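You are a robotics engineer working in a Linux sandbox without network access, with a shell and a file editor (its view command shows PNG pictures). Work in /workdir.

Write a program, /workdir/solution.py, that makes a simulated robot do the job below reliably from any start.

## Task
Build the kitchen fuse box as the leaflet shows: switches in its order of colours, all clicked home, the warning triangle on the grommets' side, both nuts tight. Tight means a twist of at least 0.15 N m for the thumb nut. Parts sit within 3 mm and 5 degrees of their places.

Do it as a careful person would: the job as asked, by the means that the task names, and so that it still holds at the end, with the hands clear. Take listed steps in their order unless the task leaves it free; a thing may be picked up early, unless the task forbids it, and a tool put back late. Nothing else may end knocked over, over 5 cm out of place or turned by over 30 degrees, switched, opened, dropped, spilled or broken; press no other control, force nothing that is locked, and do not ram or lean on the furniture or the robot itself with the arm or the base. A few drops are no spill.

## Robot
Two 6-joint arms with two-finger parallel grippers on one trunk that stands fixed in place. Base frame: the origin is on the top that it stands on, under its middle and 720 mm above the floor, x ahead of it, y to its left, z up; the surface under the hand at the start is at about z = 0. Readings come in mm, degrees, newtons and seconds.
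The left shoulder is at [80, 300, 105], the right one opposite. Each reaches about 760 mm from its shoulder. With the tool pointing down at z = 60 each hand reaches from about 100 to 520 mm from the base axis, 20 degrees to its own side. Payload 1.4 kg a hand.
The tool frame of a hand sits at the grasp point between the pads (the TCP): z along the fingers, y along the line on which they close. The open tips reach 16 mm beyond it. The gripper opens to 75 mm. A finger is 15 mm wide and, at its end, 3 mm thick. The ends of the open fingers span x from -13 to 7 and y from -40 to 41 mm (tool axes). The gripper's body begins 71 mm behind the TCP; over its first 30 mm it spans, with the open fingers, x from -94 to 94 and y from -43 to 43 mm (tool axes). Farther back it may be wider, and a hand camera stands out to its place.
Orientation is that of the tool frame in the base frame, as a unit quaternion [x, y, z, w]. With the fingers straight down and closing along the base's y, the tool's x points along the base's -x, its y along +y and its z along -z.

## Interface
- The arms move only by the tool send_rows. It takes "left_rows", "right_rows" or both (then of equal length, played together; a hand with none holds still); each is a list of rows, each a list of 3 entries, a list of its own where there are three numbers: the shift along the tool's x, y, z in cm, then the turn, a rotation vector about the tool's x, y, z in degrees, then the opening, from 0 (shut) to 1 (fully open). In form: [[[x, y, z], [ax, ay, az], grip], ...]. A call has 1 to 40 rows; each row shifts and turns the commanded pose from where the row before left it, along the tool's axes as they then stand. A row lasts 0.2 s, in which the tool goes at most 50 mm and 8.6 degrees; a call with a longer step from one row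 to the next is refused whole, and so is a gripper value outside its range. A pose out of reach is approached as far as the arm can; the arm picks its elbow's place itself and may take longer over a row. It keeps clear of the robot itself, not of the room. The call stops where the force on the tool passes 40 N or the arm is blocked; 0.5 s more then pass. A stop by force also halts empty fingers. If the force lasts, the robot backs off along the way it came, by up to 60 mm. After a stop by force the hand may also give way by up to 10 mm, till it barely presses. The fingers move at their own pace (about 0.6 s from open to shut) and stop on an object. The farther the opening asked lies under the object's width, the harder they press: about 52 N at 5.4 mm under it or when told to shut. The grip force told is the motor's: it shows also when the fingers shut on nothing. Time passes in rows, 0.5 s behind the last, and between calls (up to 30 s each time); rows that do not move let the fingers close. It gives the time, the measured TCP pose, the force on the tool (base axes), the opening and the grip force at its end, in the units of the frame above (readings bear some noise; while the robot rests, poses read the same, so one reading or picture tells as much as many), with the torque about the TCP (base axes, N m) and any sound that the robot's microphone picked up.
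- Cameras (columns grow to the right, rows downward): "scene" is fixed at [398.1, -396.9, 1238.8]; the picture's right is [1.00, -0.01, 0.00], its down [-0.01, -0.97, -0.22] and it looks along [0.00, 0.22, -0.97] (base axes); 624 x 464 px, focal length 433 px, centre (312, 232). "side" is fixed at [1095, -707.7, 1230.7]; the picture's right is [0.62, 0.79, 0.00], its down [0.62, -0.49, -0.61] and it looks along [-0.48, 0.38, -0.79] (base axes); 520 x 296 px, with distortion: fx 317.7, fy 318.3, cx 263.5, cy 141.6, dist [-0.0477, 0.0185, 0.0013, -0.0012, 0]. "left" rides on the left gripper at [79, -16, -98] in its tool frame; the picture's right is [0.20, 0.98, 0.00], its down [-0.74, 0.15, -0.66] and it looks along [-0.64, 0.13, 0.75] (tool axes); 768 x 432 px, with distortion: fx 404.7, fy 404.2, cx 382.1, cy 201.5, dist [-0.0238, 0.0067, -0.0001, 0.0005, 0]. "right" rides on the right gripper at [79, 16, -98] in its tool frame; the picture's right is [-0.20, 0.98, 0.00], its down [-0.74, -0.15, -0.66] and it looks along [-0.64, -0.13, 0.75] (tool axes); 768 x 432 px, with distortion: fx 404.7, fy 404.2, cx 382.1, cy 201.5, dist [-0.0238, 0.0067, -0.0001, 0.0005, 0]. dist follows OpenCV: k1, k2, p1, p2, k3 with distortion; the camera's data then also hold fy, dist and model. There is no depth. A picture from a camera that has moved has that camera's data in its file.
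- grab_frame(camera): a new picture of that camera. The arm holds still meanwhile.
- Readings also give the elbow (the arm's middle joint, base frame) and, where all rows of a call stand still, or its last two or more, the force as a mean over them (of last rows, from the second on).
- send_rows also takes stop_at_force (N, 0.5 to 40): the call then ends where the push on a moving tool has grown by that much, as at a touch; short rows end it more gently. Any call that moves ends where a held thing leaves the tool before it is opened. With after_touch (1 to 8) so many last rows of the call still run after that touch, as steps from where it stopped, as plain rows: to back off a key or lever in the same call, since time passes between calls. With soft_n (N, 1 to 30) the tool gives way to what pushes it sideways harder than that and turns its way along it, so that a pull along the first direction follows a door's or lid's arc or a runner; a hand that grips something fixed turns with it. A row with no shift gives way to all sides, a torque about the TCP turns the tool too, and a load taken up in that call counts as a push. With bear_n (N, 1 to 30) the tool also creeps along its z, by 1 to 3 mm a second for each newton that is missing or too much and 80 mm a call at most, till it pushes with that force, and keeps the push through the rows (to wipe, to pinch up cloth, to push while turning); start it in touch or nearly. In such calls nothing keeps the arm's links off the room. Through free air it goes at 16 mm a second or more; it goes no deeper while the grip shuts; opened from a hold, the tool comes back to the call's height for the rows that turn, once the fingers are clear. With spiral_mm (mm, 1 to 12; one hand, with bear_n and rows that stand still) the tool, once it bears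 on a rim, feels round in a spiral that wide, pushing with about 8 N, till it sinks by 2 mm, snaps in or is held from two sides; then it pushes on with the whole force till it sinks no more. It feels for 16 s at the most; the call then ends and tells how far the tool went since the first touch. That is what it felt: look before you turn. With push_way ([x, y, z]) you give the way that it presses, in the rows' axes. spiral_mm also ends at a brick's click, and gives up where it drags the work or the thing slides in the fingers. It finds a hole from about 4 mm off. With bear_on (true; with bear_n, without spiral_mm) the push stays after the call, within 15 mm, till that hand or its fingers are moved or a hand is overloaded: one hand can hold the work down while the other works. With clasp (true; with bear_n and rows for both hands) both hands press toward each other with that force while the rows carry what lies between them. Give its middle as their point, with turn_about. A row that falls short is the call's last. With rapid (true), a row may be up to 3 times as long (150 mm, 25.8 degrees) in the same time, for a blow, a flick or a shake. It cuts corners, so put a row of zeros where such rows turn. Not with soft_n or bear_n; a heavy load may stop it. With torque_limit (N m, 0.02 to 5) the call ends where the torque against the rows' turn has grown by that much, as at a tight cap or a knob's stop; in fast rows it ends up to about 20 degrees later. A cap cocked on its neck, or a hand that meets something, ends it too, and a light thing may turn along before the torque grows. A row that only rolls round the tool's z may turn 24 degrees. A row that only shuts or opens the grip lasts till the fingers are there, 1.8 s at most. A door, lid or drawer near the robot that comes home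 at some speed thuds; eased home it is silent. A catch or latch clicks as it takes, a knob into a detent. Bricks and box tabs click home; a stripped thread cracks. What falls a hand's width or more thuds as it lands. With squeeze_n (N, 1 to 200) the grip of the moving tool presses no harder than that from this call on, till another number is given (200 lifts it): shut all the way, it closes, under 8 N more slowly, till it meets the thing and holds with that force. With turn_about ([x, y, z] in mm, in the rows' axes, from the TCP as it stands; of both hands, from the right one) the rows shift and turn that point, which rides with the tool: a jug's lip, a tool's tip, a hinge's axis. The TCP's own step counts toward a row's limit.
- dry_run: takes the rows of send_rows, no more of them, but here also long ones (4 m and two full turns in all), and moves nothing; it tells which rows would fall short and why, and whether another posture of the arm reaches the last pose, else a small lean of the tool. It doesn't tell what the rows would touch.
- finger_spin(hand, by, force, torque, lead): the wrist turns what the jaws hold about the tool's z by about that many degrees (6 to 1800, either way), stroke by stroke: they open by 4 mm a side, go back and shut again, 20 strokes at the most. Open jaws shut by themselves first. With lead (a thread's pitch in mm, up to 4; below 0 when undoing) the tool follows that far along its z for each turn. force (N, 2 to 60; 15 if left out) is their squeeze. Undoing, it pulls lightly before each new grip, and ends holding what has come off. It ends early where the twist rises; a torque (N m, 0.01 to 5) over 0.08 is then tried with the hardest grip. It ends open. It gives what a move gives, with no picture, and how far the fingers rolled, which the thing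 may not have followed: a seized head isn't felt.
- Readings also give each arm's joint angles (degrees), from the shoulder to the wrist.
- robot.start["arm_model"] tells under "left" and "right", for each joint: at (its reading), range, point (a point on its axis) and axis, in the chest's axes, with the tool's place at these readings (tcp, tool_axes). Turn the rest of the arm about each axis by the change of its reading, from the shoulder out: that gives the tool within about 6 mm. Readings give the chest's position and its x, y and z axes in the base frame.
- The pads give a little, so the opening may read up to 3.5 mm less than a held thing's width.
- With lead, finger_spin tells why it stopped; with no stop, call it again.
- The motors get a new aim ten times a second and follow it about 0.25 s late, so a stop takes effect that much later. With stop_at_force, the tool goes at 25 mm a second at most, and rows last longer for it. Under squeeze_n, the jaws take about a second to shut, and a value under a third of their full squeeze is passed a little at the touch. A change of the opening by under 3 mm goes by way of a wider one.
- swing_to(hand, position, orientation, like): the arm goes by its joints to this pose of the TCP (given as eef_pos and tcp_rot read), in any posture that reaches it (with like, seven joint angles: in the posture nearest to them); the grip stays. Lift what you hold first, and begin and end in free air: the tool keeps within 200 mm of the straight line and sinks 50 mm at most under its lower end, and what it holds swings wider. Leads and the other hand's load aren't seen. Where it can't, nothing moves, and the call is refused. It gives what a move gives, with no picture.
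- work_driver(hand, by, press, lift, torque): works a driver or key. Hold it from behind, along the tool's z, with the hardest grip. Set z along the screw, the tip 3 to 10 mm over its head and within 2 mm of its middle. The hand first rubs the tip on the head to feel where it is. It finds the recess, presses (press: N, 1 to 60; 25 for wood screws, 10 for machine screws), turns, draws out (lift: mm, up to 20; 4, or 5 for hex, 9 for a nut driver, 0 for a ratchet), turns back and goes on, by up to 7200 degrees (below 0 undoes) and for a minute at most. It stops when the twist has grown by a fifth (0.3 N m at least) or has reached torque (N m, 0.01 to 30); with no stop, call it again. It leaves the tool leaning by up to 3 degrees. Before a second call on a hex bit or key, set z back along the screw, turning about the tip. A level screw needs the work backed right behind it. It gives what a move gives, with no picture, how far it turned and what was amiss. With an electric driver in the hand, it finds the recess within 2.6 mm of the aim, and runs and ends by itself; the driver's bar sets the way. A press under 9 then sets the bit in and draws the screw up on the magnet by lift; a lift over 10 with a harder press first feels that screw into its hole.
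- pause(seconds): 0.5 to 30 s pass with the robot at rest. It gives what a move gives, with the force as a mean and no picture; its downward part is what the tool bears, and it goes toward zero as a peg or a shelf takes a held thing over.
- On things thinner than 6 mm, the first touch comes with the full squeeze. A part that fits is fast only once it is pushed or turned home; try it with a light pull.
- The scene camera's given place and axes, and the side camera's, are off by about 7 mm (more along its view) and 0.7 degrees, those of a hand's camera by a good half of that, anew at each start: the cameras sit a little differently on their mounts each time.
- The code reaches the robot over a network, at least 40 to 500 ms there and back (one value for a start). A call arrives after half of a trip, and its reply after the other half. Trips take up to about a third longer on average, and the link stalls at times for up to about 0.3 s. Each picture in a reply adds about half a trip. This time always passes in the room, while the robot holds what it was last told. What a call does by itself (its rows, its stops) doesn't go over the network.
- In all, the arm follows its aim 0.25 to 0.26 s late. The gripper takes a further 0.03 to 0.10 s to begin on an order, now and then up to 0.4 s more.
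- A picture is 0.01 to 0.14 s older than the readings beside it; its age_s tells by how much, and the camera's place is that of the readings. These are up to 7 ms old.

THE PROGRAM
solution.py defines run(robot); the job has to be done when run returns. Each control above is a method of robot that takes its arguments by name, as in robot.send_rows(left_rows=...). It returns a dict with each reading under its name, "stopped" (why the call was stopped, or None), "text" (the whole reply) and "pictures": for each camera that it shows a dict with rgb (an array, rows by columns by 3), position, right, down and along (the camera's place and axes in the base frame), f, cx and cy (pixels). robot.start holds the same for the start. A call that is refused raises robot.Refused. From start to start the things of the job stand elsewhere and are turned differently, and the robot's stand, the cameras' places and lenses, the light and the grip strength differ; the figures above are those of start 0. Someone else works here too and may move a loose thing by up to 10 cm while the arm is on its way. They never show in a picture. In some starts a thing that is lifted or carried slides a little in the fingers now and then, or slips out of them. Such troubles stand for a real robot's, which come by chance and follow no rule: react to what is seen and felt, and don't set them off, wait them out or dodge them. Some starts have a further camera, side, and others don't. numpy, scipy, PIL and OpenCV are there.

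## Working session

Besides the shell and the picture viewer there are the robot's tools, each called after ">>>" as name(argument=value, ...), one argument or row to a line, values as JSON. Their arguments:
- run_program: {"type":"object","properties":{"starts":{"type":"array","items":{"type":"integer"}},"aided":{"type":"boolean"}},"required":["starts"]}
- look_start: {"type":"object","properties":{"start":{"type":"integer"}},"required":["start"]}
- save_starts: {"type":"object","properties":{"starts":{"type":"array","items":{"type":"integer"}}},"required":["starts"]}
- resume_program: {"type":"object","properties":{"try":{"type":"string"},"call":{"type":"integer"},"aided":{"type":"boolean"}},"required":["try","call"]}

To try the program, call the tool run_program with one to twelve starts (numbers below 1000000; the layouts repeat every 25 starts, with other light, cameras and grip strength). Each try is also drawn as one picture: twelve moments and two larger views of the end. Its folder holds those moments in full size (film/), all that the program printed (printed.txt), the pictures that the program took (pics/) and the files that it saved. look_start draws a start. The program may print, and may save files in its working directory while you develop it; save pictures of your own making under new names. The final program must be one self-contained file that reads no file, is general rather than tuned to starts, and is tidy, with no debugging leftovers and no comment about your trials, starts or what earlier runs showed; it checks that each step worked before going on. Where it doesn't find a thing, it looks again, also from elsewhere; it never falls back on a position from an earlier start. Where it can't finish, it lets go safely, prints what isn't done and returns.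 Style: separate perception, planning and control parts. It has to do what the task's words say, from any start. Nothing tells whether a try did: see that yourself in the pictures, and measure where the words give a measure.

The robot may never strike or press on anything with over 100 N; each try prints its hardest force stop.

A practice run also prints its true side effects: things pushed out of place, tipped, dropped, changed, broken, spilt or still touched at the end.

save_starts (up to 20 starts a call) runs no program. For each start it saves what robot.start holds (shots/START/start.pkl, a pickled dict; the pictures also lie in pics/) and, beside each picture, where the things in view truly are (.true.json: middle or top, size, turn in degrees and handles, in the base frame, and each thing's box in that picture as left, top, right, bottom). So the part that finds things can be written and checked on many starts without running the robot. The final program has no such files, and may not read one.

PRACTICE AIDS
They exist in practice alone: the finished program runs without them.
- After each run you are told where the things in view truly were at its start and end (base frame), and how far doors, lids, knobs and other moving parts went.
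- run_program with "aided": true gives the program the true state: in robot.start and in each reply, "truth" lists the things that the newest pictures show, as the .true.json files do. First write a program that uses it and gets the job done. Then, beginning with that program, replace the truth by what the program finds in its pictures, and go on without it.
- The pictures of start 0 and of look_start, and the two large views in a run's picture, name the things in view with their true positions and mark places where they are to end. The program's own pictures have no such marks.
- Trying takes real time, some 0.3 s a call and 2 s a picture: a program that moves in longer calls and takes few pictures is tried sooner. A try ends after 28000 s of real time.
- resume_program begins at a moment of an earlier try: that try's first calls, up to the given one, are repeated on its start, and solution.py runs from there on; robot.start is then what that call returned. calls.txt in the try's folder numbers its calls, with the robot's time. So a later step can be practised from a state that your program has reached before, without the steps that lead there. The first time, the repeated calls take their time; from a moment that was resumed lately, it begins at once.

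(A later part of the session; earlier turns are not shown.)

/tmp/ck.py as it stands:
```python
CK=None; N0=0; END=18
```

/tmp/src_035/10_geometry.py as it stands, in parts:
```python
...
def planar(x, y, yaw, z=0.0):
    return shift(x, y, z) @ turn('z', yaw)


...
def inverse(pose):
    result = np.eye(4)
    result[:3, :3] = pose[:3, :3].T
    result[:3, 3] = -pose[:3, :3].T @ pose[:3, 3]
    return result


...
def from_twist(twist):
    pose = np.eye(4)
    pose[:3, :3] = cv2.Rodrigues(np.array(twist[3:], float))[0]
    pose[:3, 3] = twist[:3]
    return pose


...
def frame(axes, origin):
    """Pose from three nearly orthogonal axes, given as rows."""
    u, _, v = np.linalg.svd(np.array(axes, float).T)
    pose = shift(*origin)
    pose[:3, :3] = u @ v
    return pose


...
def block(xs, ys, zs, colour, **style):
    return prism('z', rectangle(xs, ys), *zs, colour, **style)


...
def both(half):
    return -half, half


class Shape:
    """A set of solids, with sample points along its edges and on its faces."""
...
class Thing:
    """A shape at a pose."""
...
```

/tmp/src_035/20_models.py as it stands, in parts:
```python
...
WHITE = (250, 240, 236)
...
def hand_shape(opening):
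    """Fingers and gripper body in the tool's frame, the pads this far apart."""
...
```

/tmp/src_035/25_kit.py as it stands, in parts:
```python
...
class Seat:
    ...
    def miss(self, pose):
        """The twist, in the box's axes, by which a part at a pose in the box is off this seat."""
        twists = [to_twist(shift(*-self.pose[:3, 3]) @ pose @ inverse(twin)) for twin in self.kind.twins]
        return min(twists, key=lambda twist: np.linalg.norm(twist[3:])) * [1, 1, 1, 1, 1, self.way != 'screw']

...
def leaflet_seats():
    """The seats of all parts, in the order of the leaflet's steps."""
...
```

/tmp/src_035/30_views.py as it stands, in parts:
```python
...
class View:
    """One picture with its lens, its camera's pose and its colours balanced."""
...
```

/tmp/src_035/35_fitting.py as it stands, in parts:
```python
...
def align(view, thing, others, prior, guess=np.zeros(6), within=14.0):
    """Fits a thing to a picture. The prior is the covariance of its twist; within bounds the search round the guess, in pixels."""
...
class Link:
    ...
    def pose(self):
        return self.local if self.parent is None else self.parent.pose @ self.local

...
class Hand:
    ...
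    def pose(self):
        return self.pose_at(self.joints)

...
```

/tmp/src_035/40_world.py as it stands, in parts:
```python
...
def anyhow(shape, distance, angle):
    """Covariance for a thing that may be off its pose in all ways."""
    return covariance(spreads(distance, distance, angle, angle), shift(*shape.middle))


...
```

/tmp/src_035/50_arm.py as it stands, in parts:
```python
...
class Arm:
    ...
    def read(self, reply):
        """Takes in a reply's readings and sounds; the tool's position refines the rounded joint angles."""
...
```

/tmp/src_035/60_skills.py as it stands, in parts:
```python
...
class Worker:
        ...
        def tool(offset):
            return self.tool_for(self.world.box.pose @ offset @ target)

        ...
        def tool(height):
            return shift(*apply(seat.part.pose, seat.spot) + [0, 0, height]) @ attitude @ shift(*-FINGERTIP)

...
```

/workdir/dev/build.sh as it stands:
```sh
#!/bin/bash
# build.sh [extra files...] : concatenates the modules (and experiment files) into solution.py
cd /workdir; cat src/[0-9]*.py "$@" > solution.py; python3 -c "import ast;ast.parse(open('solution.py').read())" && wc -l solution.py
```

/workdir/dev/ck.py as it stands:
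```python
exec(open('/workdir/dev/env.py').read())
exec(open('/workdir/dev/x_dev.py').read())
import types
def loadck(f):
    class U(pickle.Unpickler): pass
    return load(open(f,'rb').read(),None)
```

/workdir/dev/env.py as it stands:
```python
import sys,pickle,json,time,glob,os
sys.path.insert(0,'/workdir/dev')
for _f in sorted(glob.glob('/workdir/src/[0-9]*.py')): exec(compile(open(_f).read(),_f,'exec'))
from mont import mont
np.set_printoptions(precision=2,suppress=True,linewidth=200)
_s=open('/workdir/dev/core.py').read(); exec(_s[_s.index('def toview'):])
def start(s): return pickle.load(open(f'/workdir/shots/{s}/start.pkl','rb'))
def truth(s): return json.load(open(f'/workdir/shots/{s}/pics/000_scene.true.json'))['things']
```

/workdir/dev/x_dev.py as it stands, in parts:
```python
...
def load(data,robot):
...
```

View /workdir/runs/036_start112/film.png

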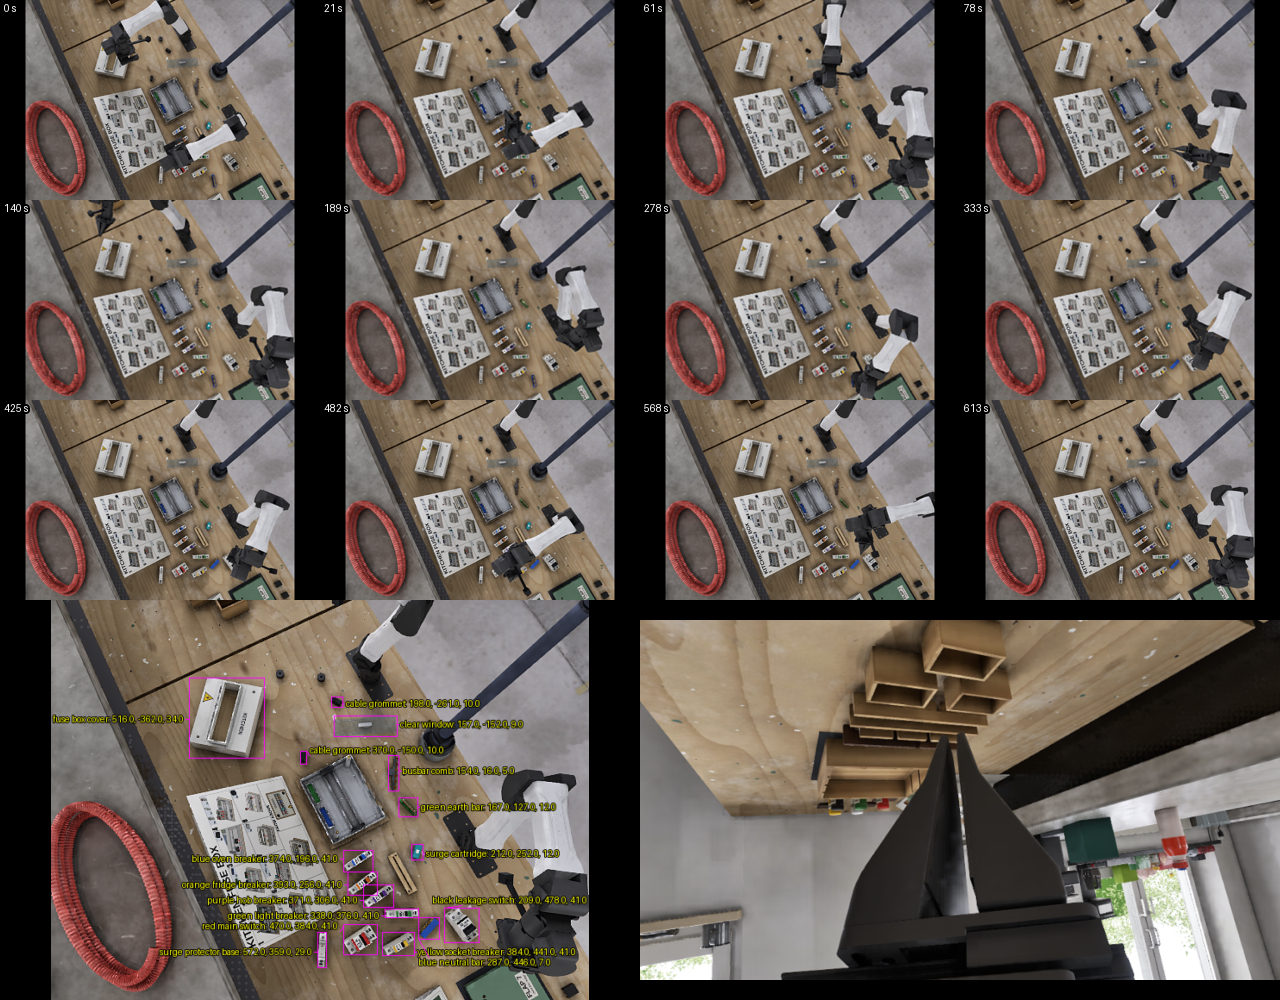

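```bash
cd /workdir; ls runs/036_start112 runs/036_start112/pics | tr '\n' ' ' | sed 's/[0-9]*_[a-z]*.json//g'; echo; cat runs/036_start112/pics/000_left.json; ls runs/036_start108/pics/*.png | sed 's/.*\///' | sort -n | tr '\n' ' ' | tail -c 1300; cat dev/mk.sh; cat dev/x_dev.py
```

```text
runs/036_start112: calls.txt film film.png pics printed.txt solution.py  runs/036_start112/pics:  000_left.png  000_right.png  000_scene.png  000_side.png  009_scene.png  014_left.png  018_left.png  022_left.png  030_right.png  034_right.png  038_right.png  042_scene.png  043_scene.png  047_left.png  051_left.png  055_left.png  059_left.png  065_right.png  070_right.png  073_right.png  077_right.png  081_right.png  087_left.png  091_left.png  094_left.png  098_left.png  104_right.png  107_right.png  111_right.png  117_left.png  120_left.png  124_left.png  127_left.png  136_scene.png  139_left.png  143_left.png  145_scene.png  148_left.png  151_left.png  155_left.png  157_scene.png  160_left.png  163_left.png  167_left.png  169_scene.png  172_left.png  176_left.png  179_left.png  182_scene.png  185_left.png  188_left.png  191_scene.png  194_left.png  197_left.png  200_scene.png  203_left.png  205_scene.png  208_left.png  211_left.png  213_scene.png  216_left.png  218_scene.png  221_left.png  223_scene.png  226_left.png  228_scene.png  231_left.png  233_scene.png  236_left.png  239_left.png 
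{"position": [321.4, 278.5, 214.5], "right": [-0.2073, 0.9781, -0.0188], "down": [0.7361, 0.1687, 0.6554], "along": [0.6442, 0.1221, -0.755], "f": 404.7, "cx": 382.1, "cy": 201.5, "fy": 404.2, "dist": [-0.0238, 0.0067, -0.0001, 0.0005, 0], "model": "radial", "age_s": 0.038}_left.png 322_left.png 324_left.png 331_left.png 336_left.png 339_left.png 342_left.png 349_left.png 351_left.png 356_left.png 361_left.png 364_left.png 368_left.png 379_left.png 381_left.png 394_left.png 397_left.png 400_left.png 413_left.png 424_left.png 427_left.png 436_left.png 438_left.png 454_left.png 457_left.png 460_left.png 471_left.png 473_left.png 485_left.png 488_left.png 491_left.png 498_left.png 500_left.png 509_left.png 512_left.png 515_left.png 522_left.png 525_left.png 536_left.png 540_left.png 543_left.png 551_left.png 553_left.png 565_left.png 568_left.png 571_left.png 578_left.png 581_left.png 591_left.png 595_left.png 598_left.png 607_left.png 610_left.png 618_left.png 623_left.png 627_left.png 637_left.png 640_left.png 643_left.png 652_left.png 663_right.png 666_right.png 677_right.png 680_right.png 687_right.png 692_right.png 695_right.png 698_right.png 699_scene.png 705_left.png 711_right.png 714_right.png 719_left.png 722_left.png 725_left.png 728_left.png 729_scene.png 732_left.png 735_left.png 738_left.png 741_left.png 742_scene.png 745_left.png 749_left.png 750_scene.png 753_left.png 756_left.png 759_left.png 763_left.png 764_scene.png 768_left.png 769_scene.png 772_left.png 775_left.png 778_left.png 781_left.png 784_left.png 787_left.png 790_left.png #!/bin/bash
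# mk.sh END [checkpoint.bin]
cd /workdir
if [ -n "$2" ]; then N0=$(basename $2 .bin | awk -F_ '{print $NF}'); echo "CK='$(base64 -w0 $2)'; N0=$N0; END=$1" > /tmp/ck.py; echo "resume at call $N0"; else echo "CK=None; N0=0; END=$1" > /tmp/ck.py; fi
dev/build.sh dev/x_dev.py /tmp/ck.py

# ---------------- development wrapper (not part of the final program) ----------------
import pickle, time, io, base64, zlib, traceback, sys
np.set_printoptions(precision=2,suppress=True,linewidth=200)
def fmt(t): return np.round(np.array(t)*[1,1,1,57.3,57.3,57.3],2)
CAP=6600
class Abort(Exception): pass
class Rec:
    def __init__(s,r): s.r=r; s.start=r.start; s.Refused=r.Refused; s.log=[('start',{},r.start,None)]; s.n=0; s.t=0; s.truth=r.start.get('truth'); s.wall=0; s.seen=list(s.truth or [])
    def __getattr__(s,n):
        f=getattr(s.r,n)
        def call(**k):
            t0=time.time()
            if t0-D['t0']>CAP: raise Abort()
            try: o=f(**k)
            except s.Refused as e: s.n+=1; s.log.append((n,k,'refused',s.n)); print('REFUSED',n,e); raise
            s.wall+=time.time()-t0; s.n+=1; s.t=o.get('t',s.t)
            s.log.append((n,k,{a:b for a,b in o.items() if a!='pictures'},s.n))
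            if n=='grab_frame':
                s.truth=o.get('truth')
                for t in s.truth or []: s.seen=[u for u in s.seen if not(u['name']==t['name'] and (t['name'] not in('thumb nut','cable grommet') or np.linalg.norm(np.subtract(u['centre'],t['centre']))<15))]+[t]
            extra=[l for l in o['text'].split('\n') if not l.startswith(('t:','left_','right_','chest','truth'))]
            if n not in('send_rows','grab_frame','swing_to') or o.get('stopped') or o.get('heard') or 'out of reach' in o['text']: print(f'    [{s.n}] {n}',{a:b for a,b in k.items() if 'rows' not in a},o.get('stopped'),o.get('heard'),[e[:300] for e in extra[:4]])
            return o
        return call
    def save(s): pickle.dump(s.log,open('log.pkl','wb'))
G=globals(); D={}
def named(job):
    t={'robot':job.world.robot}
    for k,v in G.items():
        if isinstance(v,type) and v.__module__==Job.__module__: t['c'+k]=v
    for k in [s.kind for s in job.seats]+[s.kind.holder for s in job.seats if s.kind.holder]: t['k'+k.name]=k; t['s'+k.name]=k.shape
    return t
def dump(job,name):
    ids={id(v):k for k,v in named(job).items()}
    class P(pickle.Pickler):
        def persistent_id(s,o): return ids.get(id(o))
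        def reducer_override(s,o):
            if isinstance(o,(Shape,View)): return (object.__new__,(type(o),),{k:v for k,v in o.__dict__.items() if k not in('edges','skin','_planes','rgb','bareness')})
            if type(o).__module__==Job.__module__: return (object.__new__,(type(o),),o.__dict__)
            return NotImplemented
    b=io.BytesIO(); P(b).dump(job); open(name,'wb').write(zlib.compress(b.getvalue()))
def load(data,robot):
    class J: pass
    j=J(); j.seats=leaflet_seats(); j.world=J(); j.world.robot=robot; t=named(j)
    class U(pickle.Unpickler):
        def persistent_load(s,k): return t[k]
    job=U(io.BytesIO(zlib.decompress(data))).load()
    job.__dict__.setdefault('given_up',[]); job.failed=[]; job.world.__dict__.setdefault('spills',[]); job.world.__dict__.setdefault('surveyed',True)
    for s,f in zip(job.seats,j.seats): s.__dict__.update({k:v for k,v in f.__dict__.items() if k not in('part','home')}); s.__dict__.setdefault('home',s.part is not None)
    for w in job.workers.values(): w.arm.__dict__.setdefault('sounds',[]); w.arm.__dict__.setdefault('burden',Arm.NO_BURDEN)
    return job
def wrap(cls,name,before=None,after=None):
    f=getattr(cls,name)
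    def g(s,*a,**k):
        if before: before(s,*a,**k)
        r=f(s,*a,**k)
        if after: after(s,r,*a,**k)
        return r
    setattr(cls,name,g)
def nm(p): return p.kind.name if p.kind else 'box' if p is D['job'].world.box else 'scenery'
def match(kind,name): return kind.name==name or (kind.name.endswith('breaker') and name.startswith(kind.name.split()[0]) and name.endswith('breaker'))
def vs_truth(p):
    ts=[t for t in D['r'].seen if p.kind and match(p.kind,t['name'])]
    if not ts: return ''
    t=min(ts,key=lambda t:np.linalg.norm(p.middle-t['centre'])); return f"est-true {(p.middle-t['centre']).round(1)} yaw {(yaw_of(p.pose)-t['yaw']+90)%180-90:.1f} tilt {t['tilt']}"
def tag(): return f"[{D['r'].n} t={D['r'].t:.0f}]"
def state(w):
    tg=D.get('target'); rp=w.arm.reply
    off=fmt(to_twist(inverse(w.world.box.pose@shift(*tg[:3,3]))@w.load.pose@inverse(shift(*-tg[:3,3])@tg))) if w.load and tg is not None else ''
    return f"{tag()} off {off} F {rp[w.hand.side+'_contact_force']} w {w.hand.opening} {w.arm.sounds}"
def wk(arm): return D['job'].workers[arm.hand]
def install():
    def refined(s,r,v,p,*a,**k):
        if r.size and not(r.good and (D.get('quiet') or (p.parent is None and p is not D.get('part')))): print(f'    {tag()} fit',nm(p),r,fmt(r.twist),'' if r.good else 'BAD',vs_truth(p))
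    wrap(World,'refine',after=refined)
    wrap(World,'add',after=lambda s,p,*a: print(f'    {tag()} ADD',nm(p),p.middle.round(),p.pose[2,:3].round(1),f'{p.score:.2f}','LEAN'*p.leaning,vs_truth(p)))
    wrap(World,'forget',lambda s,p: print(f'    {tag()} FORGET',nm(p),p.middle.round(),f'{p.score:.2f}'))
    wrap(Job,'survey',lambda s,k,n: print(f'  {tag()} survey',n,[k.name for k in s.world.missing(k)][:5]),lambda s,r,k,n: print(f'  {tag()} surveyed, missing',[k.name for k in s.world.missing(s.world.kinds)],f"wall {time.time()-D['t0']:.0f} robot {D['r'].wall:.0f}"))
    wrap(Ground,'next_target',after=lambda s,r,*a: print(f'    {tag()} target',r.mean(0).round()))
    wrap(Worker,'calibrate',after=lambda s,r: print(f'  {tag()} calibrated',s.hand.offset.value,s.world.box.pose[:3,3],f'{yaw_of(s.world.box.pose):.1f}'))
    wrap(Worker,'take',lambda s,p,g,*a: (D.update(target=None,part=p),print(f'  {tag()} take {nm(p)} {p.middle.round()} {s.hand.side} slant {g.slant:.0f} width {g.width} play {g.play} at {g.pose[:3,3]}')),lambda s,r,p,g,*a: print(f'  {tag()} width {s.hand.opening}'))
    wrap(Worker,'insert',lambda s,seat,t: (D.update(target=t),print(f'  {tag()} insert')),lambda s,r,seat,t: print(f'  {tag()} SEATED',seat.kind.name,seat.home,fmt(seat.miss(seat.part.local))))
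    wrap(Worker,'set_down',lambda s,pl: (D.update(target=None),print(f'  {tag()} set down at',pl[:3,3],pl[2,:3])))
    wrap(Worker,'drag',lambda s,pl: print(f'  {tag()} drag to',pl[:3,3],yaw_of(pl)))
    wrap(Worker,'inspect',after=lambda s,r,seat: print(f'  {tag()} MISS',seat.kind.name,seat.home,r,fmt(seat.miss(seat.part.local))))
    wrap(Worker,'press',lambda s,seat,a: print(f'  {tag()} press',s.hand.side))
    wrap(Worker,'tighten',lambda s,seat,g: print(f'  {tag()} tighten',s.hand.side,f'{g.slant:.0f}'))
    wrap(Arm,'settle',after=lambda s,r,*a: print(f'    settled {r:.2f}',state(wk(s))))
    wrap(Arm,'push',after=lambda s,r,p,f,*a: print(f'    push {f}',state(wk(s))))
    wrap(Arm,'sweep',after=lambda s,r,p,*a: print(f'    sweep {len(p)} twist {r:.2f} M',s.reply[s.side+'_moment'],'j6 %.0f'%s.hand.joints[5],s.reply[s.side+'_grasp_force'],state(wk(s))))
    wrap(Job,'fill',lambda s,seat,*a: (dump(s,f"ck_{s.seats.index(seat)}_{D['r'].n+D.get('n0',0)}.bin"),print(f"{tag()} === seat {s.seats.index(seat)} {seat.kind.name} wall {time.time()-D['t0']:.0f} robot {D['r'].wall:.0f}")))
def begin(robot,ck=None,n0=0):
    r=Rec(robot); D.update(r=r,t0=time.time(),n0=n0); install()
    D['job']=job=load(base64.b64decode(ck),r) if ck else Job(r)
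    return job,r
def report(job):
    for p in job.world.parts: print('  PART',nm(p),p.middle.round(),f'{p.score:.2f}',p.proven,vs_truth(p))
    print('  stands',[t.pose[:2,3].round() for t in job.world.scenery],'fences',len(job.world.fences))
def run(robot):
    out=sys.stdout; sys.stdout=open('trace.txt','w',buffering=1)
    job,r=begin(robot,CK,N0)
    try:
        try:
            if not CK: D['quiet']=1; job.prepare(); D['quiet']=0; report(job)
            for seat in job.seats[:END]:
                if seat not in job.done: job.build(seat)
            dump(job,f"ck_{END}_{r.n+N0}.bin")
        except SETBACKS as trouble: traceback.print_exc(file=sys.stdout); print(f'Stopped, as {trouble}.')
        if END>=18: job.finish()
    except Abort: print('ABORTED by the cap')
    except Exception: traceback.print_exc(file=sys.stdout)
    finally: print(tag(),f"wall {time.time()-D['t0']:.0f} robot {D['r'].wall:.0f}"); r.save(); sys.stdout=out; L=open('trace.txt').read().split('\n'); print(f"done {len(job.done)} retries {sum(l.startswith('Trying') for l in L)}",*[l[:160] for l in L[-3:]],sep='|')
```

```bash
cd /workdir; cat /tmp/mc.py; ls dev; python3 - <<'E'
import cv2,numpy as np
a=[cv2.resize(cv2.imread(f'runs/036_start108/pics/{n}.png'),(640,360)) for n in ('643_left','652_left','666_right','677_right','680_right','687_right','692_right','698_right')]
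cv2.imwrite('view/c108.png',np.vstack([np.hstack(a[i:i+2]) for i in (0,2,4,6)]))
E
sed -n '600,655p' runs/036_start108/calls.txt | tr '\n' ';'
```

```text
exec(open('/workdir/dev/ck.py').read())
import glob,sys
def show(m):
    if not m: return None
    g=m.grasp; return f"{m.hand.side} {m.way} cost {m.cost:.1f} play {g.play:.0f} slant {g.slant:.0f} width {g.width}"
half=int(sys.argv[1]); N=int(sys.argv[2]); names=sys.argv[3].split(',')
fs=sorted(glob.glob('/workdir/runs/0[23][09]_start*/ck_0_*.bin')); fs=[f for f in fs if '/029_' in f or '/030_' in f]
rng=np.random.default_rng(half)
for f in fs[half::2]:
    job=loadck(f); w=job.world
    for p in [p for p in w.parts if p.kind.grasps and any(n in p.kind.name for n in names)]:
        home=p.local.copy(); sp=Space(w.things(p)); n=0
        for k in range(N*10):
            if k:
                a=rng.uniform(0,6.3); d=rng.uniform(50,100); p.local=shift(d*np.cos(a),d*np.sin(a))@home
                if sp.clearance(p.pose[None],skin_balls(p.shape),False)[0]<12 or p.middle[0]<15: continue
            t0=time.time(); m=job.transfer(p).first_move(p.pose); how=''
            if not m:
                try: m,o=job.way_clearing(p); how='ASIDE '+o.kind.name
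                except Trouble: how='FAIL'
            print(f[14:27],p.kind.name,'home' if k==0 else 'moved',p.middle[:2].round(),f'{yaw_of(p.pose):.0f}',show(m),how,f'{time.time()-t0:.1f}s',flush=True)
            n+=1
            if n>N: break
        p.local=home
D.json
aim.py
ba.py
base.py
body.pkl
boxes.pkl
build.sh
cal7.pkl
cam.py
ck.py
core.py
crop.py
cs.py
d1.py
d2.py
d3.py
dims.py
ds.py
ed.py
env.py
fit1.pkl
fitkin.py
init.pkl
kin.py
l1.py
l2.py
lib.py
maps.py
mk.sh
mont.py
obs6.pkl
pic.py
pmodels.py
pr.py
rec.py
replay.py
rp.py
s1.py
sfm.py
sfm2.out
sfm2.py
show.py
t.sh
t1.py
t10.py
t11.py
t12.py
t13.py
t2.py
t3.py
t4.py
t5.py
t6.py
t7.py
t8.py
t9.py
tdiag.py
tp.py
tpall.sh
vw.py
x1.py
x2.py
x3.py
x4.py
x5.py
x_dev.py
x_h.py
x_rec.py
600 1415.1 s send_rows;601 1416.3 s send_rows;602 1417.5 s send_rows;603 1420.2 s send_rows;604 1426.9 s send_rows;605 1427.9 s swing_to;606 1433.1 s send_rows;607 1434.1 s swing_to;608 1434.4 s grab_frame;609 1439.1 s send_rows;610 1440.1 s swing_to;611 1440.4 s grab_frame;612 1442.8 s send_rows;613 1445.4 s send_rows;614 1447.0 s send_rows;615 1448.6 s send_rows;616 1450.2 s send_rows;617 1451.8 s send_rows;618 1453.1 s send_rows;619 1455.3 s send_rows;620 1463.7 s send_rows;621 1464.7 s swing_to;622 1465.0 s grab_frame;623 1468.2 s send_rows;624 1468.5 s grab_frame;625 1470.7 s send_rows;626 1472.3 s send_rows;627 1475.3 s send_rows;628 1477.2 s send_rows;629 1479.0 s send_rows;630 1480.2 s send_rows;631 1480.5 s grab_frame;632 1482.5 s send_rows;633 1484.9 s send_rows;634 1492.2 s send_rows;635 1493.2 s swing_to;636 1493.5 s grab_frame;637 1499.7 s send_rows;638 1500.8 s swing_to;639 1501.1 s grab_frame;640 1506.4 s send_rows;641 1507.5 s swing_to;642 1507.8 s grab_frame;643 1520.8 s grab_frame;644 1527.3 s send_rows;645 1528.3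 s swing_to;646 1529.6 s send_rows;647 1535.1 s send_rows;648 1536.1 s swing_to;649 1536.4 s grab_frame;650 1542.7 s send_rows;651 1543.7 s swing_to;652 1544.9 s send_rows;653 1549.5 s send_rows;654 1550.5 s swing_to;655 1550.8 s grab_frame;
```

View /workdir/view/c108.png

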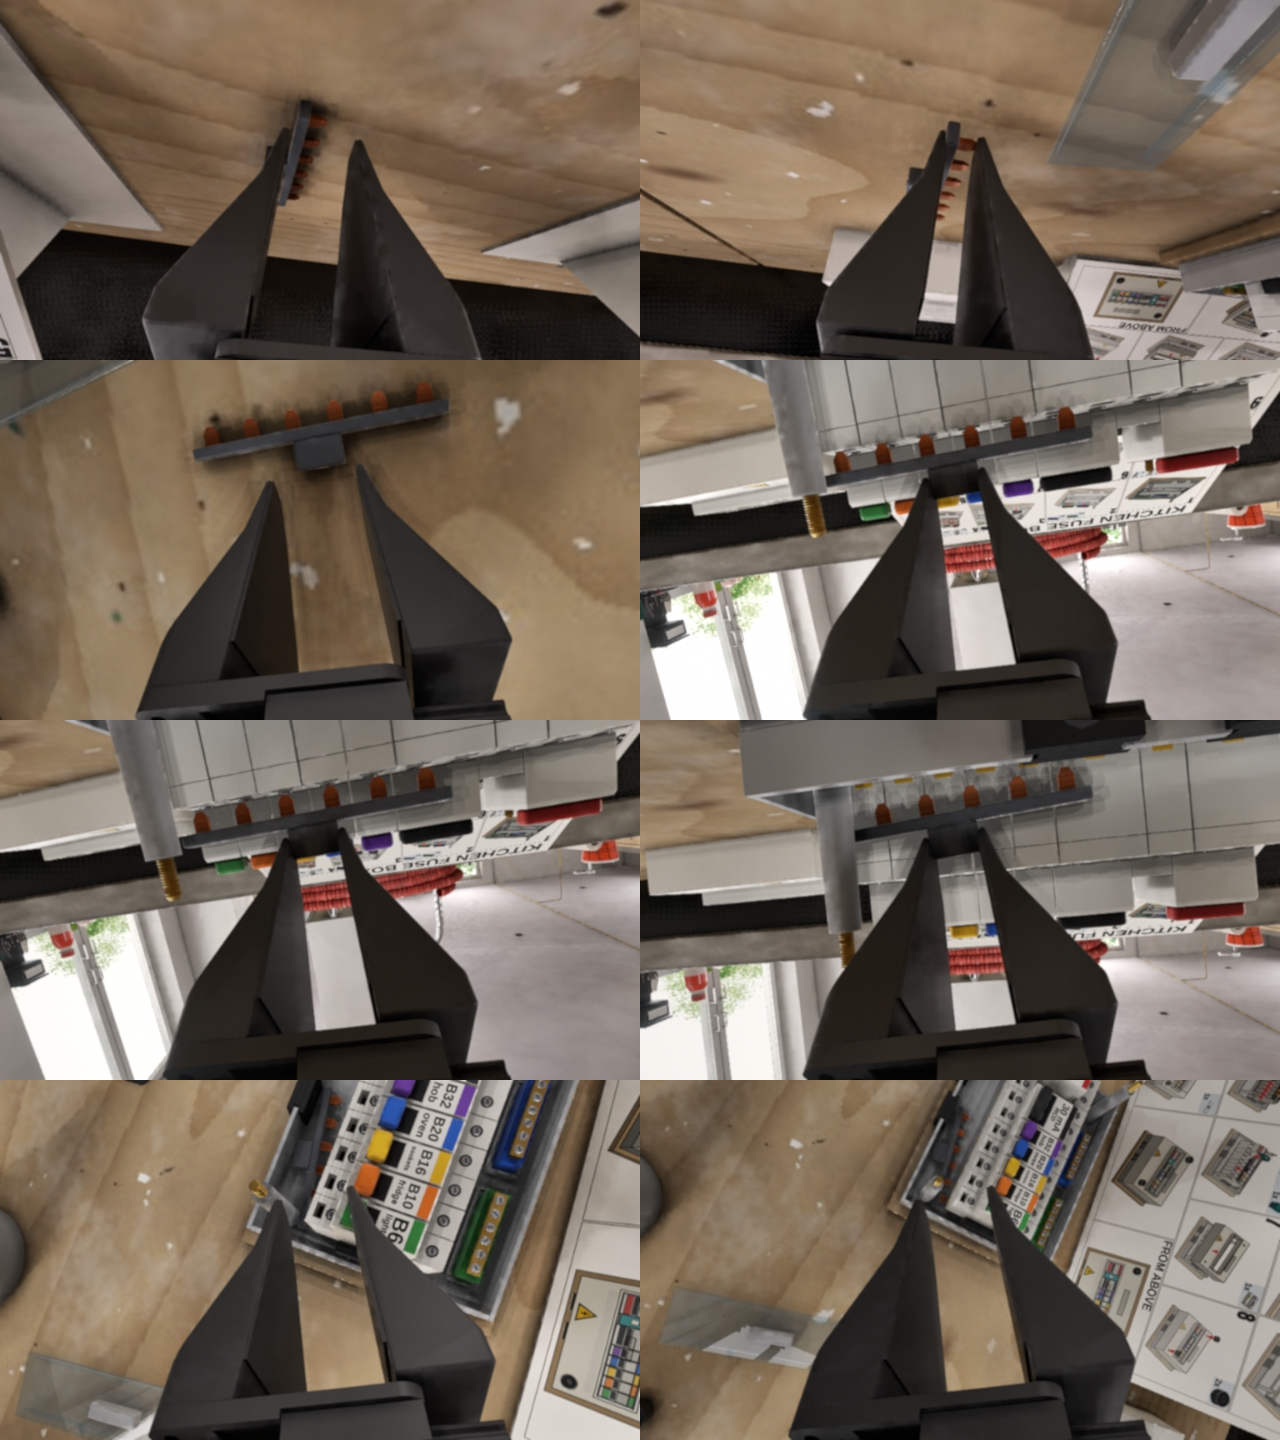

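```bash
cd /workdir; python3 - <<'E'
import glob,re
for f in sorted(glob.glob('runs/03[024]_*/trace.txt')):
    L=open(f).read().split('\n')
    a=[i for i,l in enumerate(L) if '=== seat 12' in l]; b=[i for i,l in enumerate(L) if '=== seat 13' in l]
    if not a: continue
    S=L[a[0]:b[0] if b else None]
    ref=[l for l in L[:a[0]] if 'fit green breaker' in l][-1].split('est-true')[-1][:20]
    print(f[5:16],'ref',ref)
    ins=False;n=0
    for l in S:
        if ' take ' in l: tk=' '.join(l.split(']')[2].split()[:3]); ins=False
        if 'insert' in l: ins=True; n=0; print('  ',tk)
        elif ins and 'SEATED' in l: ins=False
        elif ins and n<9 and ('fit' in l or 'push' in l):
            n+=1
            if 'fit box' in l: print('      box',l.split('fit box')[1][:34],'BAD'*('BAD' in l))
            elif 'fit' in l: print('      comb',re.findall(r'colours [\d.]+ (\[.*?\])',l)[0],l.split('est-true')[-1])
            elif 'push 8' in l: print('      push',re.findall(r'off (\[.*?\])',l)[0][:22])
E
```

```text
030_start13 ref  [-4.7 -1.6  1.9] ya
   right slant 58
      comb [-0.19  0.66  0.57 -1.55 -0.11  0.18]  [-4.9 -1.8  1.9] yaw -0.2 tilt 1
      comb [-0.08 -0.34  0.06 -2.03  0.06 -0.13]  [-5.3 -2.4  2.5] yaw 0.2 tilt 2
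      push [-2.46 -2.66 -2.13 -0.
      comb [-0.05  0.27 -0.47  3.84  0.13  0.01]  [-5.  -2.4  2.1] yaw 0.2 tilt 3
030_start14 ref  [-3.5 -6.1  0.8] ya
   right slant 58
      comb [-0.42 -0.69 -0.07  0.31  0.16 -0.03]  [-2.1 -8.1  0.9] yaw 0.1 tilt 2
      comb [-0.03 -0.26 -0.03  0.11 -0.    0.01]  [-2.1 -8.   0.6] yaw -0.4 tilt 2
      push [-1.97 -2.69 -2.56 -0.
      comb [-0.13 -0.65 -0.   -0.65 -0.07 -0.31]  [-3.3 -7.4  0.5] yaw -0.7 tilt 0
030_start17 ref  [ 0.7 -2.7 -0.3] ya
   left slant 58
      comb [ 0.56  0.3  -0.12 -2.66 -0.83  0.06]  [-0.7 -4.2 -0.2] yaw -0.2 tilt 1
      comb [-0.02  0.26 -0.1   0.61  0.04 -0.23]  [-0.5 -4.4 -0.2] yaw -0.5 tilt 3
      push [-0.75 -0.32 -0.4  -0.
      comb [-0.05  0.12 -0.03 -0.92  0.12 -0.56]  [-0.6 -4.3  0. ] yaw -1.5 tilt 2
030_start18 ref  [-7.6 -0.2  3. ] ya
   left slant 58
      comb [ 0.14 -0.32 -0.7  -2.46  0.04 -0.58]  [-7.8  0.8  3.3] yaw -0.4 tilt 1
      comb [-0.01  0.38 -0.26  2.57  0.05 -0.41]  [-7.4  1.2  2.4] yaw -0.6 tilt 3
      push [ 1.2  -1.02 -1.68 -0.
      comb [-0.01 -0.6  -0.07  0.62  0.    0.14]  [-7.9 -0.3  2.6] yaw -0.7 tilt 0
030_start21 ref  [-1.4 -2.5  0.3] ya
   right slant 58
      comb [-0.7   1.34 -3.15 -0.9   0.92 -0.52]  [-3.2 -4.4  2.7] yaw 0.0 tilt 1
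      comb [ 0.19 -0.26 -0.31 -0.6   0.28 -0.08]  [-3.  -4.   2.3] yaw -0.8 tilt 1
      push [ 1.24 -1.82  0.37 -0.
      comb [ 0.19 -0.12 -0.85  0.72  0.17  0.18]  [-2.7 -3.9  2. ] yaw -0.0 tilt 2
030_start22 ref  [ 2.1 -7.8  3.1] ya
   right slant 58
      comb [-0.4   0.99 -0.45  1.19  0.62  0.01]  [ 2.3 -8.1  3.2] yaw 0.1 tilt 2
      comb [-0.06 -0.55  0.27 -3.71 -0.08 -0.14]  [ 1.2 -8.2  3.4] yaw 0.0 tilt 1
      comb [ 0.04  0.5  -0.43  3.52 -0.07  0.1 ]  [ 1.3 -8.3  2.8] yaw 0.9 tilt 3
030_start23 ref  [-0.6 -1.5  0.8] ya
   right slant 58
      comb [-0.22 -0.04  0.43 -2.86  0.04 -0.21]  [-1.6 -2.6  0.6] yaw 0.8 tilt 1
      comb [-0.07 -0.45 -0.07 -1.7   0.05 -0.03]  [-1.  -2.3  0.9] yaw 0.2 tilt 3
      comb [-0.04  2.25 -0.38  2.93 -0.02 -0.24]  [-3.  -2.   0.8] yaw 0.7 tilt 4
030_start7/ ref  [-1.6 -0.5  0.1] ya
   right slant 58
      comb [-0.34 -0.5   0.57 -3.07  0.21  0.16]  [-1.3 -0.6  0.2] yaw 0.2 tilt 1
      comb [-0.06  0.02 -0.11  1.04 -0.1   0.17]  [-1.8 -0.8 -0.1] yaw 0.6 tilt 4
      comb [-0.09  0.11 -0.42  2.66  0.1   0.09]  [-1.3 -0.8 -0.2] yaw 0.1 tilt 2
030_start9/ ref  [ 3.3 -1.   1.3] ya
   right slant 58
      comb [-0.27  0.08 -0.96 -2.18  0.15  0.11]  [ 2.9 -0.6  1.6] yaw 0.7 tilt 1
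      comb [-0.06  0.23 -0.24  1.81  0.01  0.04]  [ 2.9 -1.1  0.8] yaw 0.5 tilt 2
      comb [-0.04 -0.47  0.03 -0.68  0.02 -0.38]  [ 2.8 -0.6  0.9] yaw -0.0 tilt 0
032_start15 ref  [-4.3 -1.2  0.8] ya
   right slant 58
      comb [-0.24 -0.12  0.25 -2.55  0.1   0.13]  [-4.8 -1.3  1.4] yaw 0.4 tilt 1
      comb [-0.05  0.08 -0.07  0.57  0.04  0.09]  [-4.5 -0.9  1. ] yaw -0.3 tilt 3
      comb [-0.08  0.51 -0.36  3.82 -0.01  0.14]  [-5.2 -0.9  0.9] yaw 0.6 tilt 2
032_start20 ref  [-1.4 -6.2 -0.6] ya
   left slant 58
      comb [ 0.1  -0.14 -3.8  -0.25 -0.46  0.34]  [-1.7 -5.6 -0.5] yaw -0.4 tilt 0
      comb [-0.09 -0.48 -0.8  -0.15  0.01 -0.03]  [-1.5 -6.  -0.8] yaw -0.5 tilt 0
      push [-3.07 -0.88 -1.98 -0.
      comb [-0.04  0.14 -0.19  0.71 -0.14  0.03]  [-2.  -6.4 -0.7] yaw -0.3 tilt 0
032_start24 ref  [ 0.   0.6 -1.5] ya
   left slant 58
      comb [ 0.16  0.04  0.1   0.93  0.03 -0.33]  [-0.1 -0.7 -1.4] yaw -0.3 tilt 1
      comb [ 0.    0.03 -0.03  0.12  0.06 -0.27]  [-0.5 -1.3 -1.1] yaw -0.3 tilt 0
      push [ 0.3  -3.54 -1.55 -0.
      comb [-0.15  0.19 -0.07  0.35 -0.03 -0.13]  [-1.3 -1.6 -1.3] yaw -0.2 tilt 1
032_start26 ref  [-3.1  3.5  1.2] ya
   right slant 58
      comb [-0.26  0.14 -0.14 -0.09  0.01  0.  ]  [-3.1  3.2  0.4] yaw -0.7 tilt 1
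      comb [-0.06 -0.19 -0.13  0.77  0.06 -0.02]  [-2.4  2.9  0.8] yaw 0.0 tilt 0
      comb [-0.02 -1.03  0.03 -1.1  -0.04 -0.1 ]  [-2.3  3.3  0.5] yaw -0.3 tilt 2
032_start28 ref  [-10.8  -7.5   1.2]
   left slant 58
      comb [ 0.17  0.92  0.24  1.2  -0.02 -0.57]  [-10.3  -6.9   1.8] yaw -0.3 tilt 2
      comb [ 0.03 -0.5   0.3  -3.94  0.   -0.11]  [-10.8  -7.3   2.3] yaw -0.4 tilt 0
      push [-0.94  1.11  0.4   0.
      comb [-0.12  0.04 -0.09 -0.37  0.09 -0.35]  [-9.9 -6.5  2.2] yaw -0.3 tilt 3
032_start33 ref  [-1.   1.8 -1.3] ya
   left slant 58
      comb [ 0.18 -0.12 -0.29 -1.45  0.02 -0.41]  [-2.6  0.8 -0.6] yaw 0.1 tilt 0
      comb [ 0.03 -0.43 -0.01 -1.71  0.07 -0.02]  [-2.1  1.  -0.5] yaw 0.5 tilt 2
      push [ 2.14 -1.19 -1.2  -0.
      comb [-0.08  1.12 -0.41  3.11 -0.09 -0.53]  [-3.2  0.  -0.8] yaw -0.4 tilt 3
032_start35 ref  [-1.6 -2.5  0.1] ya
   right slant 58
      comb [-0.08  0.09  0.25 -1.62 -0.32  0.04]  [-1.8 -2.4 -0.4] yaw 0.4 tilt 1
      comb [-0.02  0.05 -0.23  1.87  0.04 -0.09]  [-1.8 -2.7 -0.8] yaw 0.4 tilt 2
      comb [-0.04 -1.4   0.06 -1.41  0.02  0.06]  [-0.2 -3.1 -0.7] yaw 0.1 tilt 0
032_start37 ref  [-2.7 -3.3  0.9] ya
   left slant 55
      comb [-0.18 -0.16 -2.9   0.61  0.25 -0.22]  [-2.2 -2.9  1.1] yaw -0.4 tilt 0
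      comb [-0.14 -0.34 -0.58 -0.63 -0.01 -0.04]  [-2.6 -3.7 -0.3] yaw -0.8 tilt 1
      push [ 0.95 -2.04 -3.49 -0.
      comb [ 0.07  0.64  0.01  1.75 -0.06 -0.03]  [-3.3 -3.   0. ] yaw -0.6 tilt 0
032_start38 ref  [-1.7 -0.7  1.2] ya
   right slant 58
      comb [-0.13 -0.01 -0.38  0.83 -0.28  0.12]  [-2.3 -0.7  1.4] yaw -0.2 tilt 1
      comb [-0.09 -0.15 -0.07  0.36 -0.02  0.09]  [-1.7 -0.8  1.3] yaw 0.2 tilt 1
      comb [-0.14 -0.45 -0.08  0.17  0.12 -0.08]  [-2.4 -0.8  0.7] yaw 0.6 tilt 1
032_start41 ref  [-0.7  1.4 -1.8] ya
   left slant 58
      comb [ 0.25  0.63 -0.24  0.89 -0.16 -0.52]  [-0.4  0.5 -0.9] yaw -0.4 tilt 1
      comb [ 0.01 -0.58  0.21 -2.9   0.03  0.09]  [-1.2  0.5 -1.6] yaw 0.2 tilt 1
      push [ 0.88 -1.36 -1.36 -0.
      comb [-0.14  1.13 -0.37  3.49  0.03 -0.31]  [-1.3  0.2 -1.4] yaw -0.1 tilt 2
032_start44 ref  [-6.8  3.9  1.7] ya
   right slant 58
      comb [-0.27 -0.   -0.8   0.8  -0.12 -0.15]  [-6.1  3.6  2.5] yaw 0.1 tilt 2
      comb [-0.03 -0.36 -0.03 -0.05 -0.02  0.29]  [-5.3  3.7  1.9] yaw -0.1 tilt 2
      push [-2.46 -2.33 -2.18 -0.
      comb [-0.09 -0.14 -0.06 -0.01  0.1   0.11]  [-6.1  3.3  1.3] yaw 0.2 tilt 0
032_start5/ ref  [-0.4 -1.3 -0.6] ya
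034_start25 ref  [-7.4  0.5  0.8] ya
   right slant 58
      comb [-0.23  0.27  0.14 -1.23  0.28  0.03]  [-7.6  2.3  0.8] yaw -0.5 tilt 1
      comb [-0.02  0.29 -0.3   2.04  0.05  0.23]  [-7.1  1.5  1.2] yaw -0.8 tilt 2
      comb [-0.06 -0.94  0.05 -1.01 -0.07 -0.16]  [-7.5  1.6  0.4] yaw -0.6 tilt 1
034_start27 ref  [ 0.4  1.1 -1.2] ya
   right slant 58
      comb [-0.25 -0.1  -0.87  0.67 -0.08 -0.2 ]  [-0.1  0.7 -0. ] yaw -0.3 tilt 1
      comb [-0.06 -0.77  0.32 -4.58  0.06 -0.18]  [-0.3  1.2 -0.6] yaw 0.0 tilt 0
      comb [ 0.02  1.59 -0.52  4.02  0.12  0.29]  [-0.7  1.5 -0.6] yaw 0.5 tilt 4
034_start29 ref  [-6.1  1.3 -0.4] ya
   left slant 58
      comb [-0.03  0.49 -2.05  1.39 -0.34 -0.17]  [-7.   0.7 -0.9] yaw 0.4 tilt 1
      comb [-0.18 -0.82 -0.53 -1.49  0.24 -0.04]  [-6.1  0.8 -1.7] yaw -0.0 tilt 1
      push [-0.17 -1.92 -2.46 -1.
      comb [ 0.02  0.74 -0.11  2.47 -0.13  0.12]  [-6.   0.6 -1.2] yaw -0.1 tilt 1
034_start31 ref  [ 1.1 -0.   0.7] ya
   left slant 58
      comb [ 0.07  0.3  -0.1  -0.17  0.17 -0.54]  [ 0.6 -0.3  1. ] yaw -0.6 tilt 1
      comb [-0.05 -0.21  0.16 -2.79  0.   -0.09]  [0.5 0.2 0.8] yaw -0.0 tilt 0
      push [ 0.09 -2.98 -2.02 -0.
      comb [-0.09  1.49 -0.37  2.45  0.08 -0.47]  [-1.4 -1.   0.9] yaw -0.5 tilt 3
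034_start32 ref  [-0.8  2.2  0. ] ya
   right slant 58
      comb [-0.35 -0.1  -0.93  0.23  0.12 -0.05]  [-0.1  2.5  0.4] yaw -0.2 tilt 1
      comb [-0.06 -0.55  0.19 -3.25 -0.01 -0.05]  [-0.6  2.2  0.6] yaw -0.0 tilt 0
      comb [-0.01  0.51 -0.5   3.2   0.04  0.03]  [-0.8  2.2 -0.3] yaw -0.3 tilt 3
034_start34 ref  [-0.4  0.8 -2. ] ya
   right slant 58
      comb [-0.19 -0.31  0.23 -2.49  0.08 -0.1 ]  [-0.8 -0.3 -2.1] yaw 0.5 tilt 1
      comb [-0.03  0.23 -0.23  1.58  0.03  0.12]  [-0.6 -0.3 -1.4] yaw 0.5 tilt 3
      comb [-0.03 -0.55 -0.09 -0.01 -0.05 -0.11]  [-0.9 -0.  -2.1] yaw 0.2 tilt 1
034_start36 ref  [-1.4 12.3  0.5] ya
   right slant 58
      comb [ 0.45  0.55 -2.82 -0.2  -0.41  0.42]  [-3.1 12.1  1.7] yaw 1.2 tilt 1
      comb [-0.31 -0.4  -0.96  0.11  0.8  -0.35]  [-2.3 11.4  1. ] yaw -0.1 tilt 1
      push [-1.41 -1.46 -2.44 -0.
      comb [-0.04 -0.11 -0.46  0.47  0.38 -0.2 ]  [-2.2 12.1  0.7] yaw -0.3 tilt 1
034_start39 ref  [-3.6 -0.1 -0.4] ya
   right slant 58
      comb [-0.38 -0.63 -0.55 -0.77 -0.35  0.61]  [-1.1 -1.8  1.6] yaw -0.2 tilt 2
      comb [-0.1  -0.37  0.21 -2.86 -0.02  0.01]  [-2.4 -1.8  1.7] yaw 0.4 tilt 2
      push [-0.66 -0.37 -0.44  0.
      comb [-0.14  0.71 -0.43  2.16  0.16 -0.2 ]  [-2.9 -1.2  0.7] yaw -0.1 tilt 3
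034_start42 ref  [-2.2 -3.6  1. ] ya
   left slant 58
      comb [ 0.49 -0.16  0.82 -2.51 -0.92  0.2 ]  [-2.6 -4.   1.1] yaw -0.9 tilt 1
      comb [-0.03 -0.17  0.03 -2.28  0.14 -0.  ]  [-2.1 -4.2  0.4] yaw -0.7 tilt 3
      push [-0.84 -1.41  0.11 -0.
      comb [-0.18  0.86 -0.65  0.99  0.09 -0.55]  [-3.  -3.9  0.8] yaw -0.8 tilt 5
034_start46 ref  [-3.9 -3.4 -0.6] ya
   right slant 58
      comb [  0.34 -10.9    5.92 -11.4    0.21  -0.78]  [-6.2 -2.4  5.3] yaw 0.2 tilt 45
      comb [ 0.06  0.58  1.38  0.31 -0.14  0.23]  [-4.9 -3.   7.4] yaw 0.1 tilt 35
      push [-1.46 -0.44 10.56  0.
      comb [ 0.31 -0.88 -1.8  -0.13 -0.21 -0.24]  [-4.6 -3.3  5.5] yaw -0.0 tilt 38
      comb [ 0.32 -0.66 -0.46 -2.66 -0.36  0.02]  [-4.8 -2.4  4.7] yaw -0.2 tilt 36
      push [-2.61  1.01  9.38  0.
      comb [ 0.11 -0.01 -1.46  2.47  0.05 -0.01]  [-3.9 -2.7  4.3] yaw 0.4 tilt 36
   right slant 58
      comb [-0.57 -0.61  0.21 -1.69  0.39 -0.71]  [-4.3 -4.1  0.4] yaw -0.9 tilt 1
      comb [-0.04  0.03 -0.25  1.76 -0.05 -0.08]  [-3.9 -3.9 -0.8] yaw -0.2 tilt 2
      push [-0.66 -0.35 -1.65 -0.
      comb [-0.11 -0.73  0.02 -0.81  0.01 -0.28]  [-3.4 -4.7 -1. ] yaw -0.9 tilt 0
034_start53 ref  [ 2.8 -5.8 -1.2] ya
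   left slant 58
      comb [ 0.27  0.41  0.15 -1.3  -0.26 -0.48]  [ 2.8 -5.1 -0.7] yaw -0.3 tilt 1
      comb [-0.03  0.26 -0.2   1.42  0.18 -0.36]  [ 1.7 -6.  -1. ] yaw -1.3 tilt 2
      push [-0.35  0.35 -1.02 -0.
      comb [ 0.02 -0.5  -0.07  0.42  0.    0.05]  [ 2.6 -5.  -0.9] yaw -0.5 tilt 0
```

```bash
cd /workdir; export OMP_NUM_THREADS=1 OPENBLAS_NUM_THREADS=1; cat > /tmp/c108.py <<'E'
exec(open('/workdir/dev/env.py').read())
seats=leaflet_seats(); box=planar(330,220,-90); seat=seats[12]
def view(n):
    j=json.load(open(f'/workdir/runs/036_start108/pics/{n}.json')); j['rgb']=cv2.imread(f'/workdir/runs/036_start108/pics/{n}.png')[:,:,::-1]; return j
g=View(view('666_right')).gains
mods=[Thing(s.kind.shape,box@s.pose) for s in seats[4:12]]
camloc=frame([[-0.2,0.98,0],[-0.74,-0.15,-0.66],[-0.64,-0.13,0.75]],[79,16,-98])
gr=[x for x in seat.kind.grasps if abs(x.slant-58)<1 and x.width==19.6]
ims=[]
for n in ('677_right','680_right','687_right'):
    v=View(view(n),g); tool=v.pose@inverse(camloc); print(n,'tool in box',(inverse(box)@tool)[:3,3],tool[:3,2])
    best=None
    for x in gr:
        p=tool@inverse(x.pose)
        if p[2,2]<0.8: continue
        for k in range(3):
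            f=align(v,Thing(seat.kind.shape,p),[Thing(hand_shape(19),tool)]+[Thing(Shape([block((400,410),both(900),(-900,900),WHITE)]),np.eye(4))],anyhow(seat.kind.shape,4,5)); p=p@from_twist(f.twist)
        if best is None or f.score>best[0].score: best=(f,p)
    f,p=best; print(f,fmt(seat.miss(inverse(box)@p)) if 'fmt' in globals() else seat.miss(inverse(box)@p)*[1,1,1,57,57,57],'in tool',(inverse(tool)@p)[:3,3])
E
python3 /tmp/c108.py; grep -n "SOCKET_Y\|SHOULDER =" src/20_models.py; grep -n "def module_solids" -A22 src/20_models.py;  grep -n "def switch_shape" -B14 -A10 src/20_models.py
```

```text
677_right tool in box [ 30.35 -58.67 107.29] [ 0.82  0.02 -0.57]
edges 0.83 of 276, colours 0.85 [ -4.7  -15.88  14.9   -4.85  -2.49   2.31] in tool [24.13 -0.11 25.98]
680_right tool in box [ 31.07 -55.16 107.99] [ 0.86  0.02 -0.5 ]
edges 0.81 of 223, colours 0.89 [-4.17 -9.06 16.97  7.08 -2.11  2.37] in tool [23.25 -0.1  26.16]
687_right tool in box [ 35.78 -65.44  74.76] [ 0.76  0.   -0.65]
edges 0.70 of 223, colours 0.87 [  2.5  -25.55 -17.57  -3.38  -5.52   3.04] in tool [23.32 -0.16 26.06]
42:SHOULDER = 48.0
44:SOCKET_Y = -35.1
79:        solids.append(decal((x - 4.5, x + 4.5), (SOCKET_Y - 2.6, SOCKET_Y + 2.6), SHOULDER, STEEL))
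69-            solids += [block((x - 32.7, x + 32.7), (y + side * 7.8, y + side * 9.8), (FLOOR, 21), GREY),
70-                       block((x + side * 30.7, x + side * 32.7), (y - 7.8, y + 7.8), (FLOOR, 21), GREY)]
71-    return Shape(solids, 4)
72-
73-
74-def module_body(poles):
75-    xs = both(9 * poles - 0.3)
76-    solids = [block(xs, both(41), (6, SHOULDER), WHITE), block(xs, (-41, -18), (0, 6), WHITE), block(xs, (18, 41), (0, 6), WHITE)]
77-    for x in 18 * (np.arange(poles) - (poles - 1) / 2):
78-        solids += [cylinder((x, y), 3.6, (SHOULDER, SHOULDER + 0.1), SLATE, sides=8) for y in (-27.6, 32.1)]
79-        solids.append(decal((x - 4.5, x + 4.5), (SOCKET_Y - 2.6, SOCKET_Y + 2.6), SHOULDER, STEEL))
80-    return solids
81-
82-
83:def switch_shape(colour, poles=1):
84-    half = 9 * poles - 0.3
85-    return Shape(module_body(poles) + [
86-        block(both(half), both(22.5), (SHOULDER, NOSE_TOP), WHITE),
87-        decal(both(half - 0.5), (15.5, 21.4), NOSE_TOP, colour),
88-        decal(both(half - 1.8), (-18.7, -1), NOSE_TOP, BLACK),
89-        block(both(half - 1.8), (-17, -8.5), (NOSE_TOP, 79.5), colour)])
90-
91-
92-def surge_base_shape():
93-    solids = module_body(1)
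```

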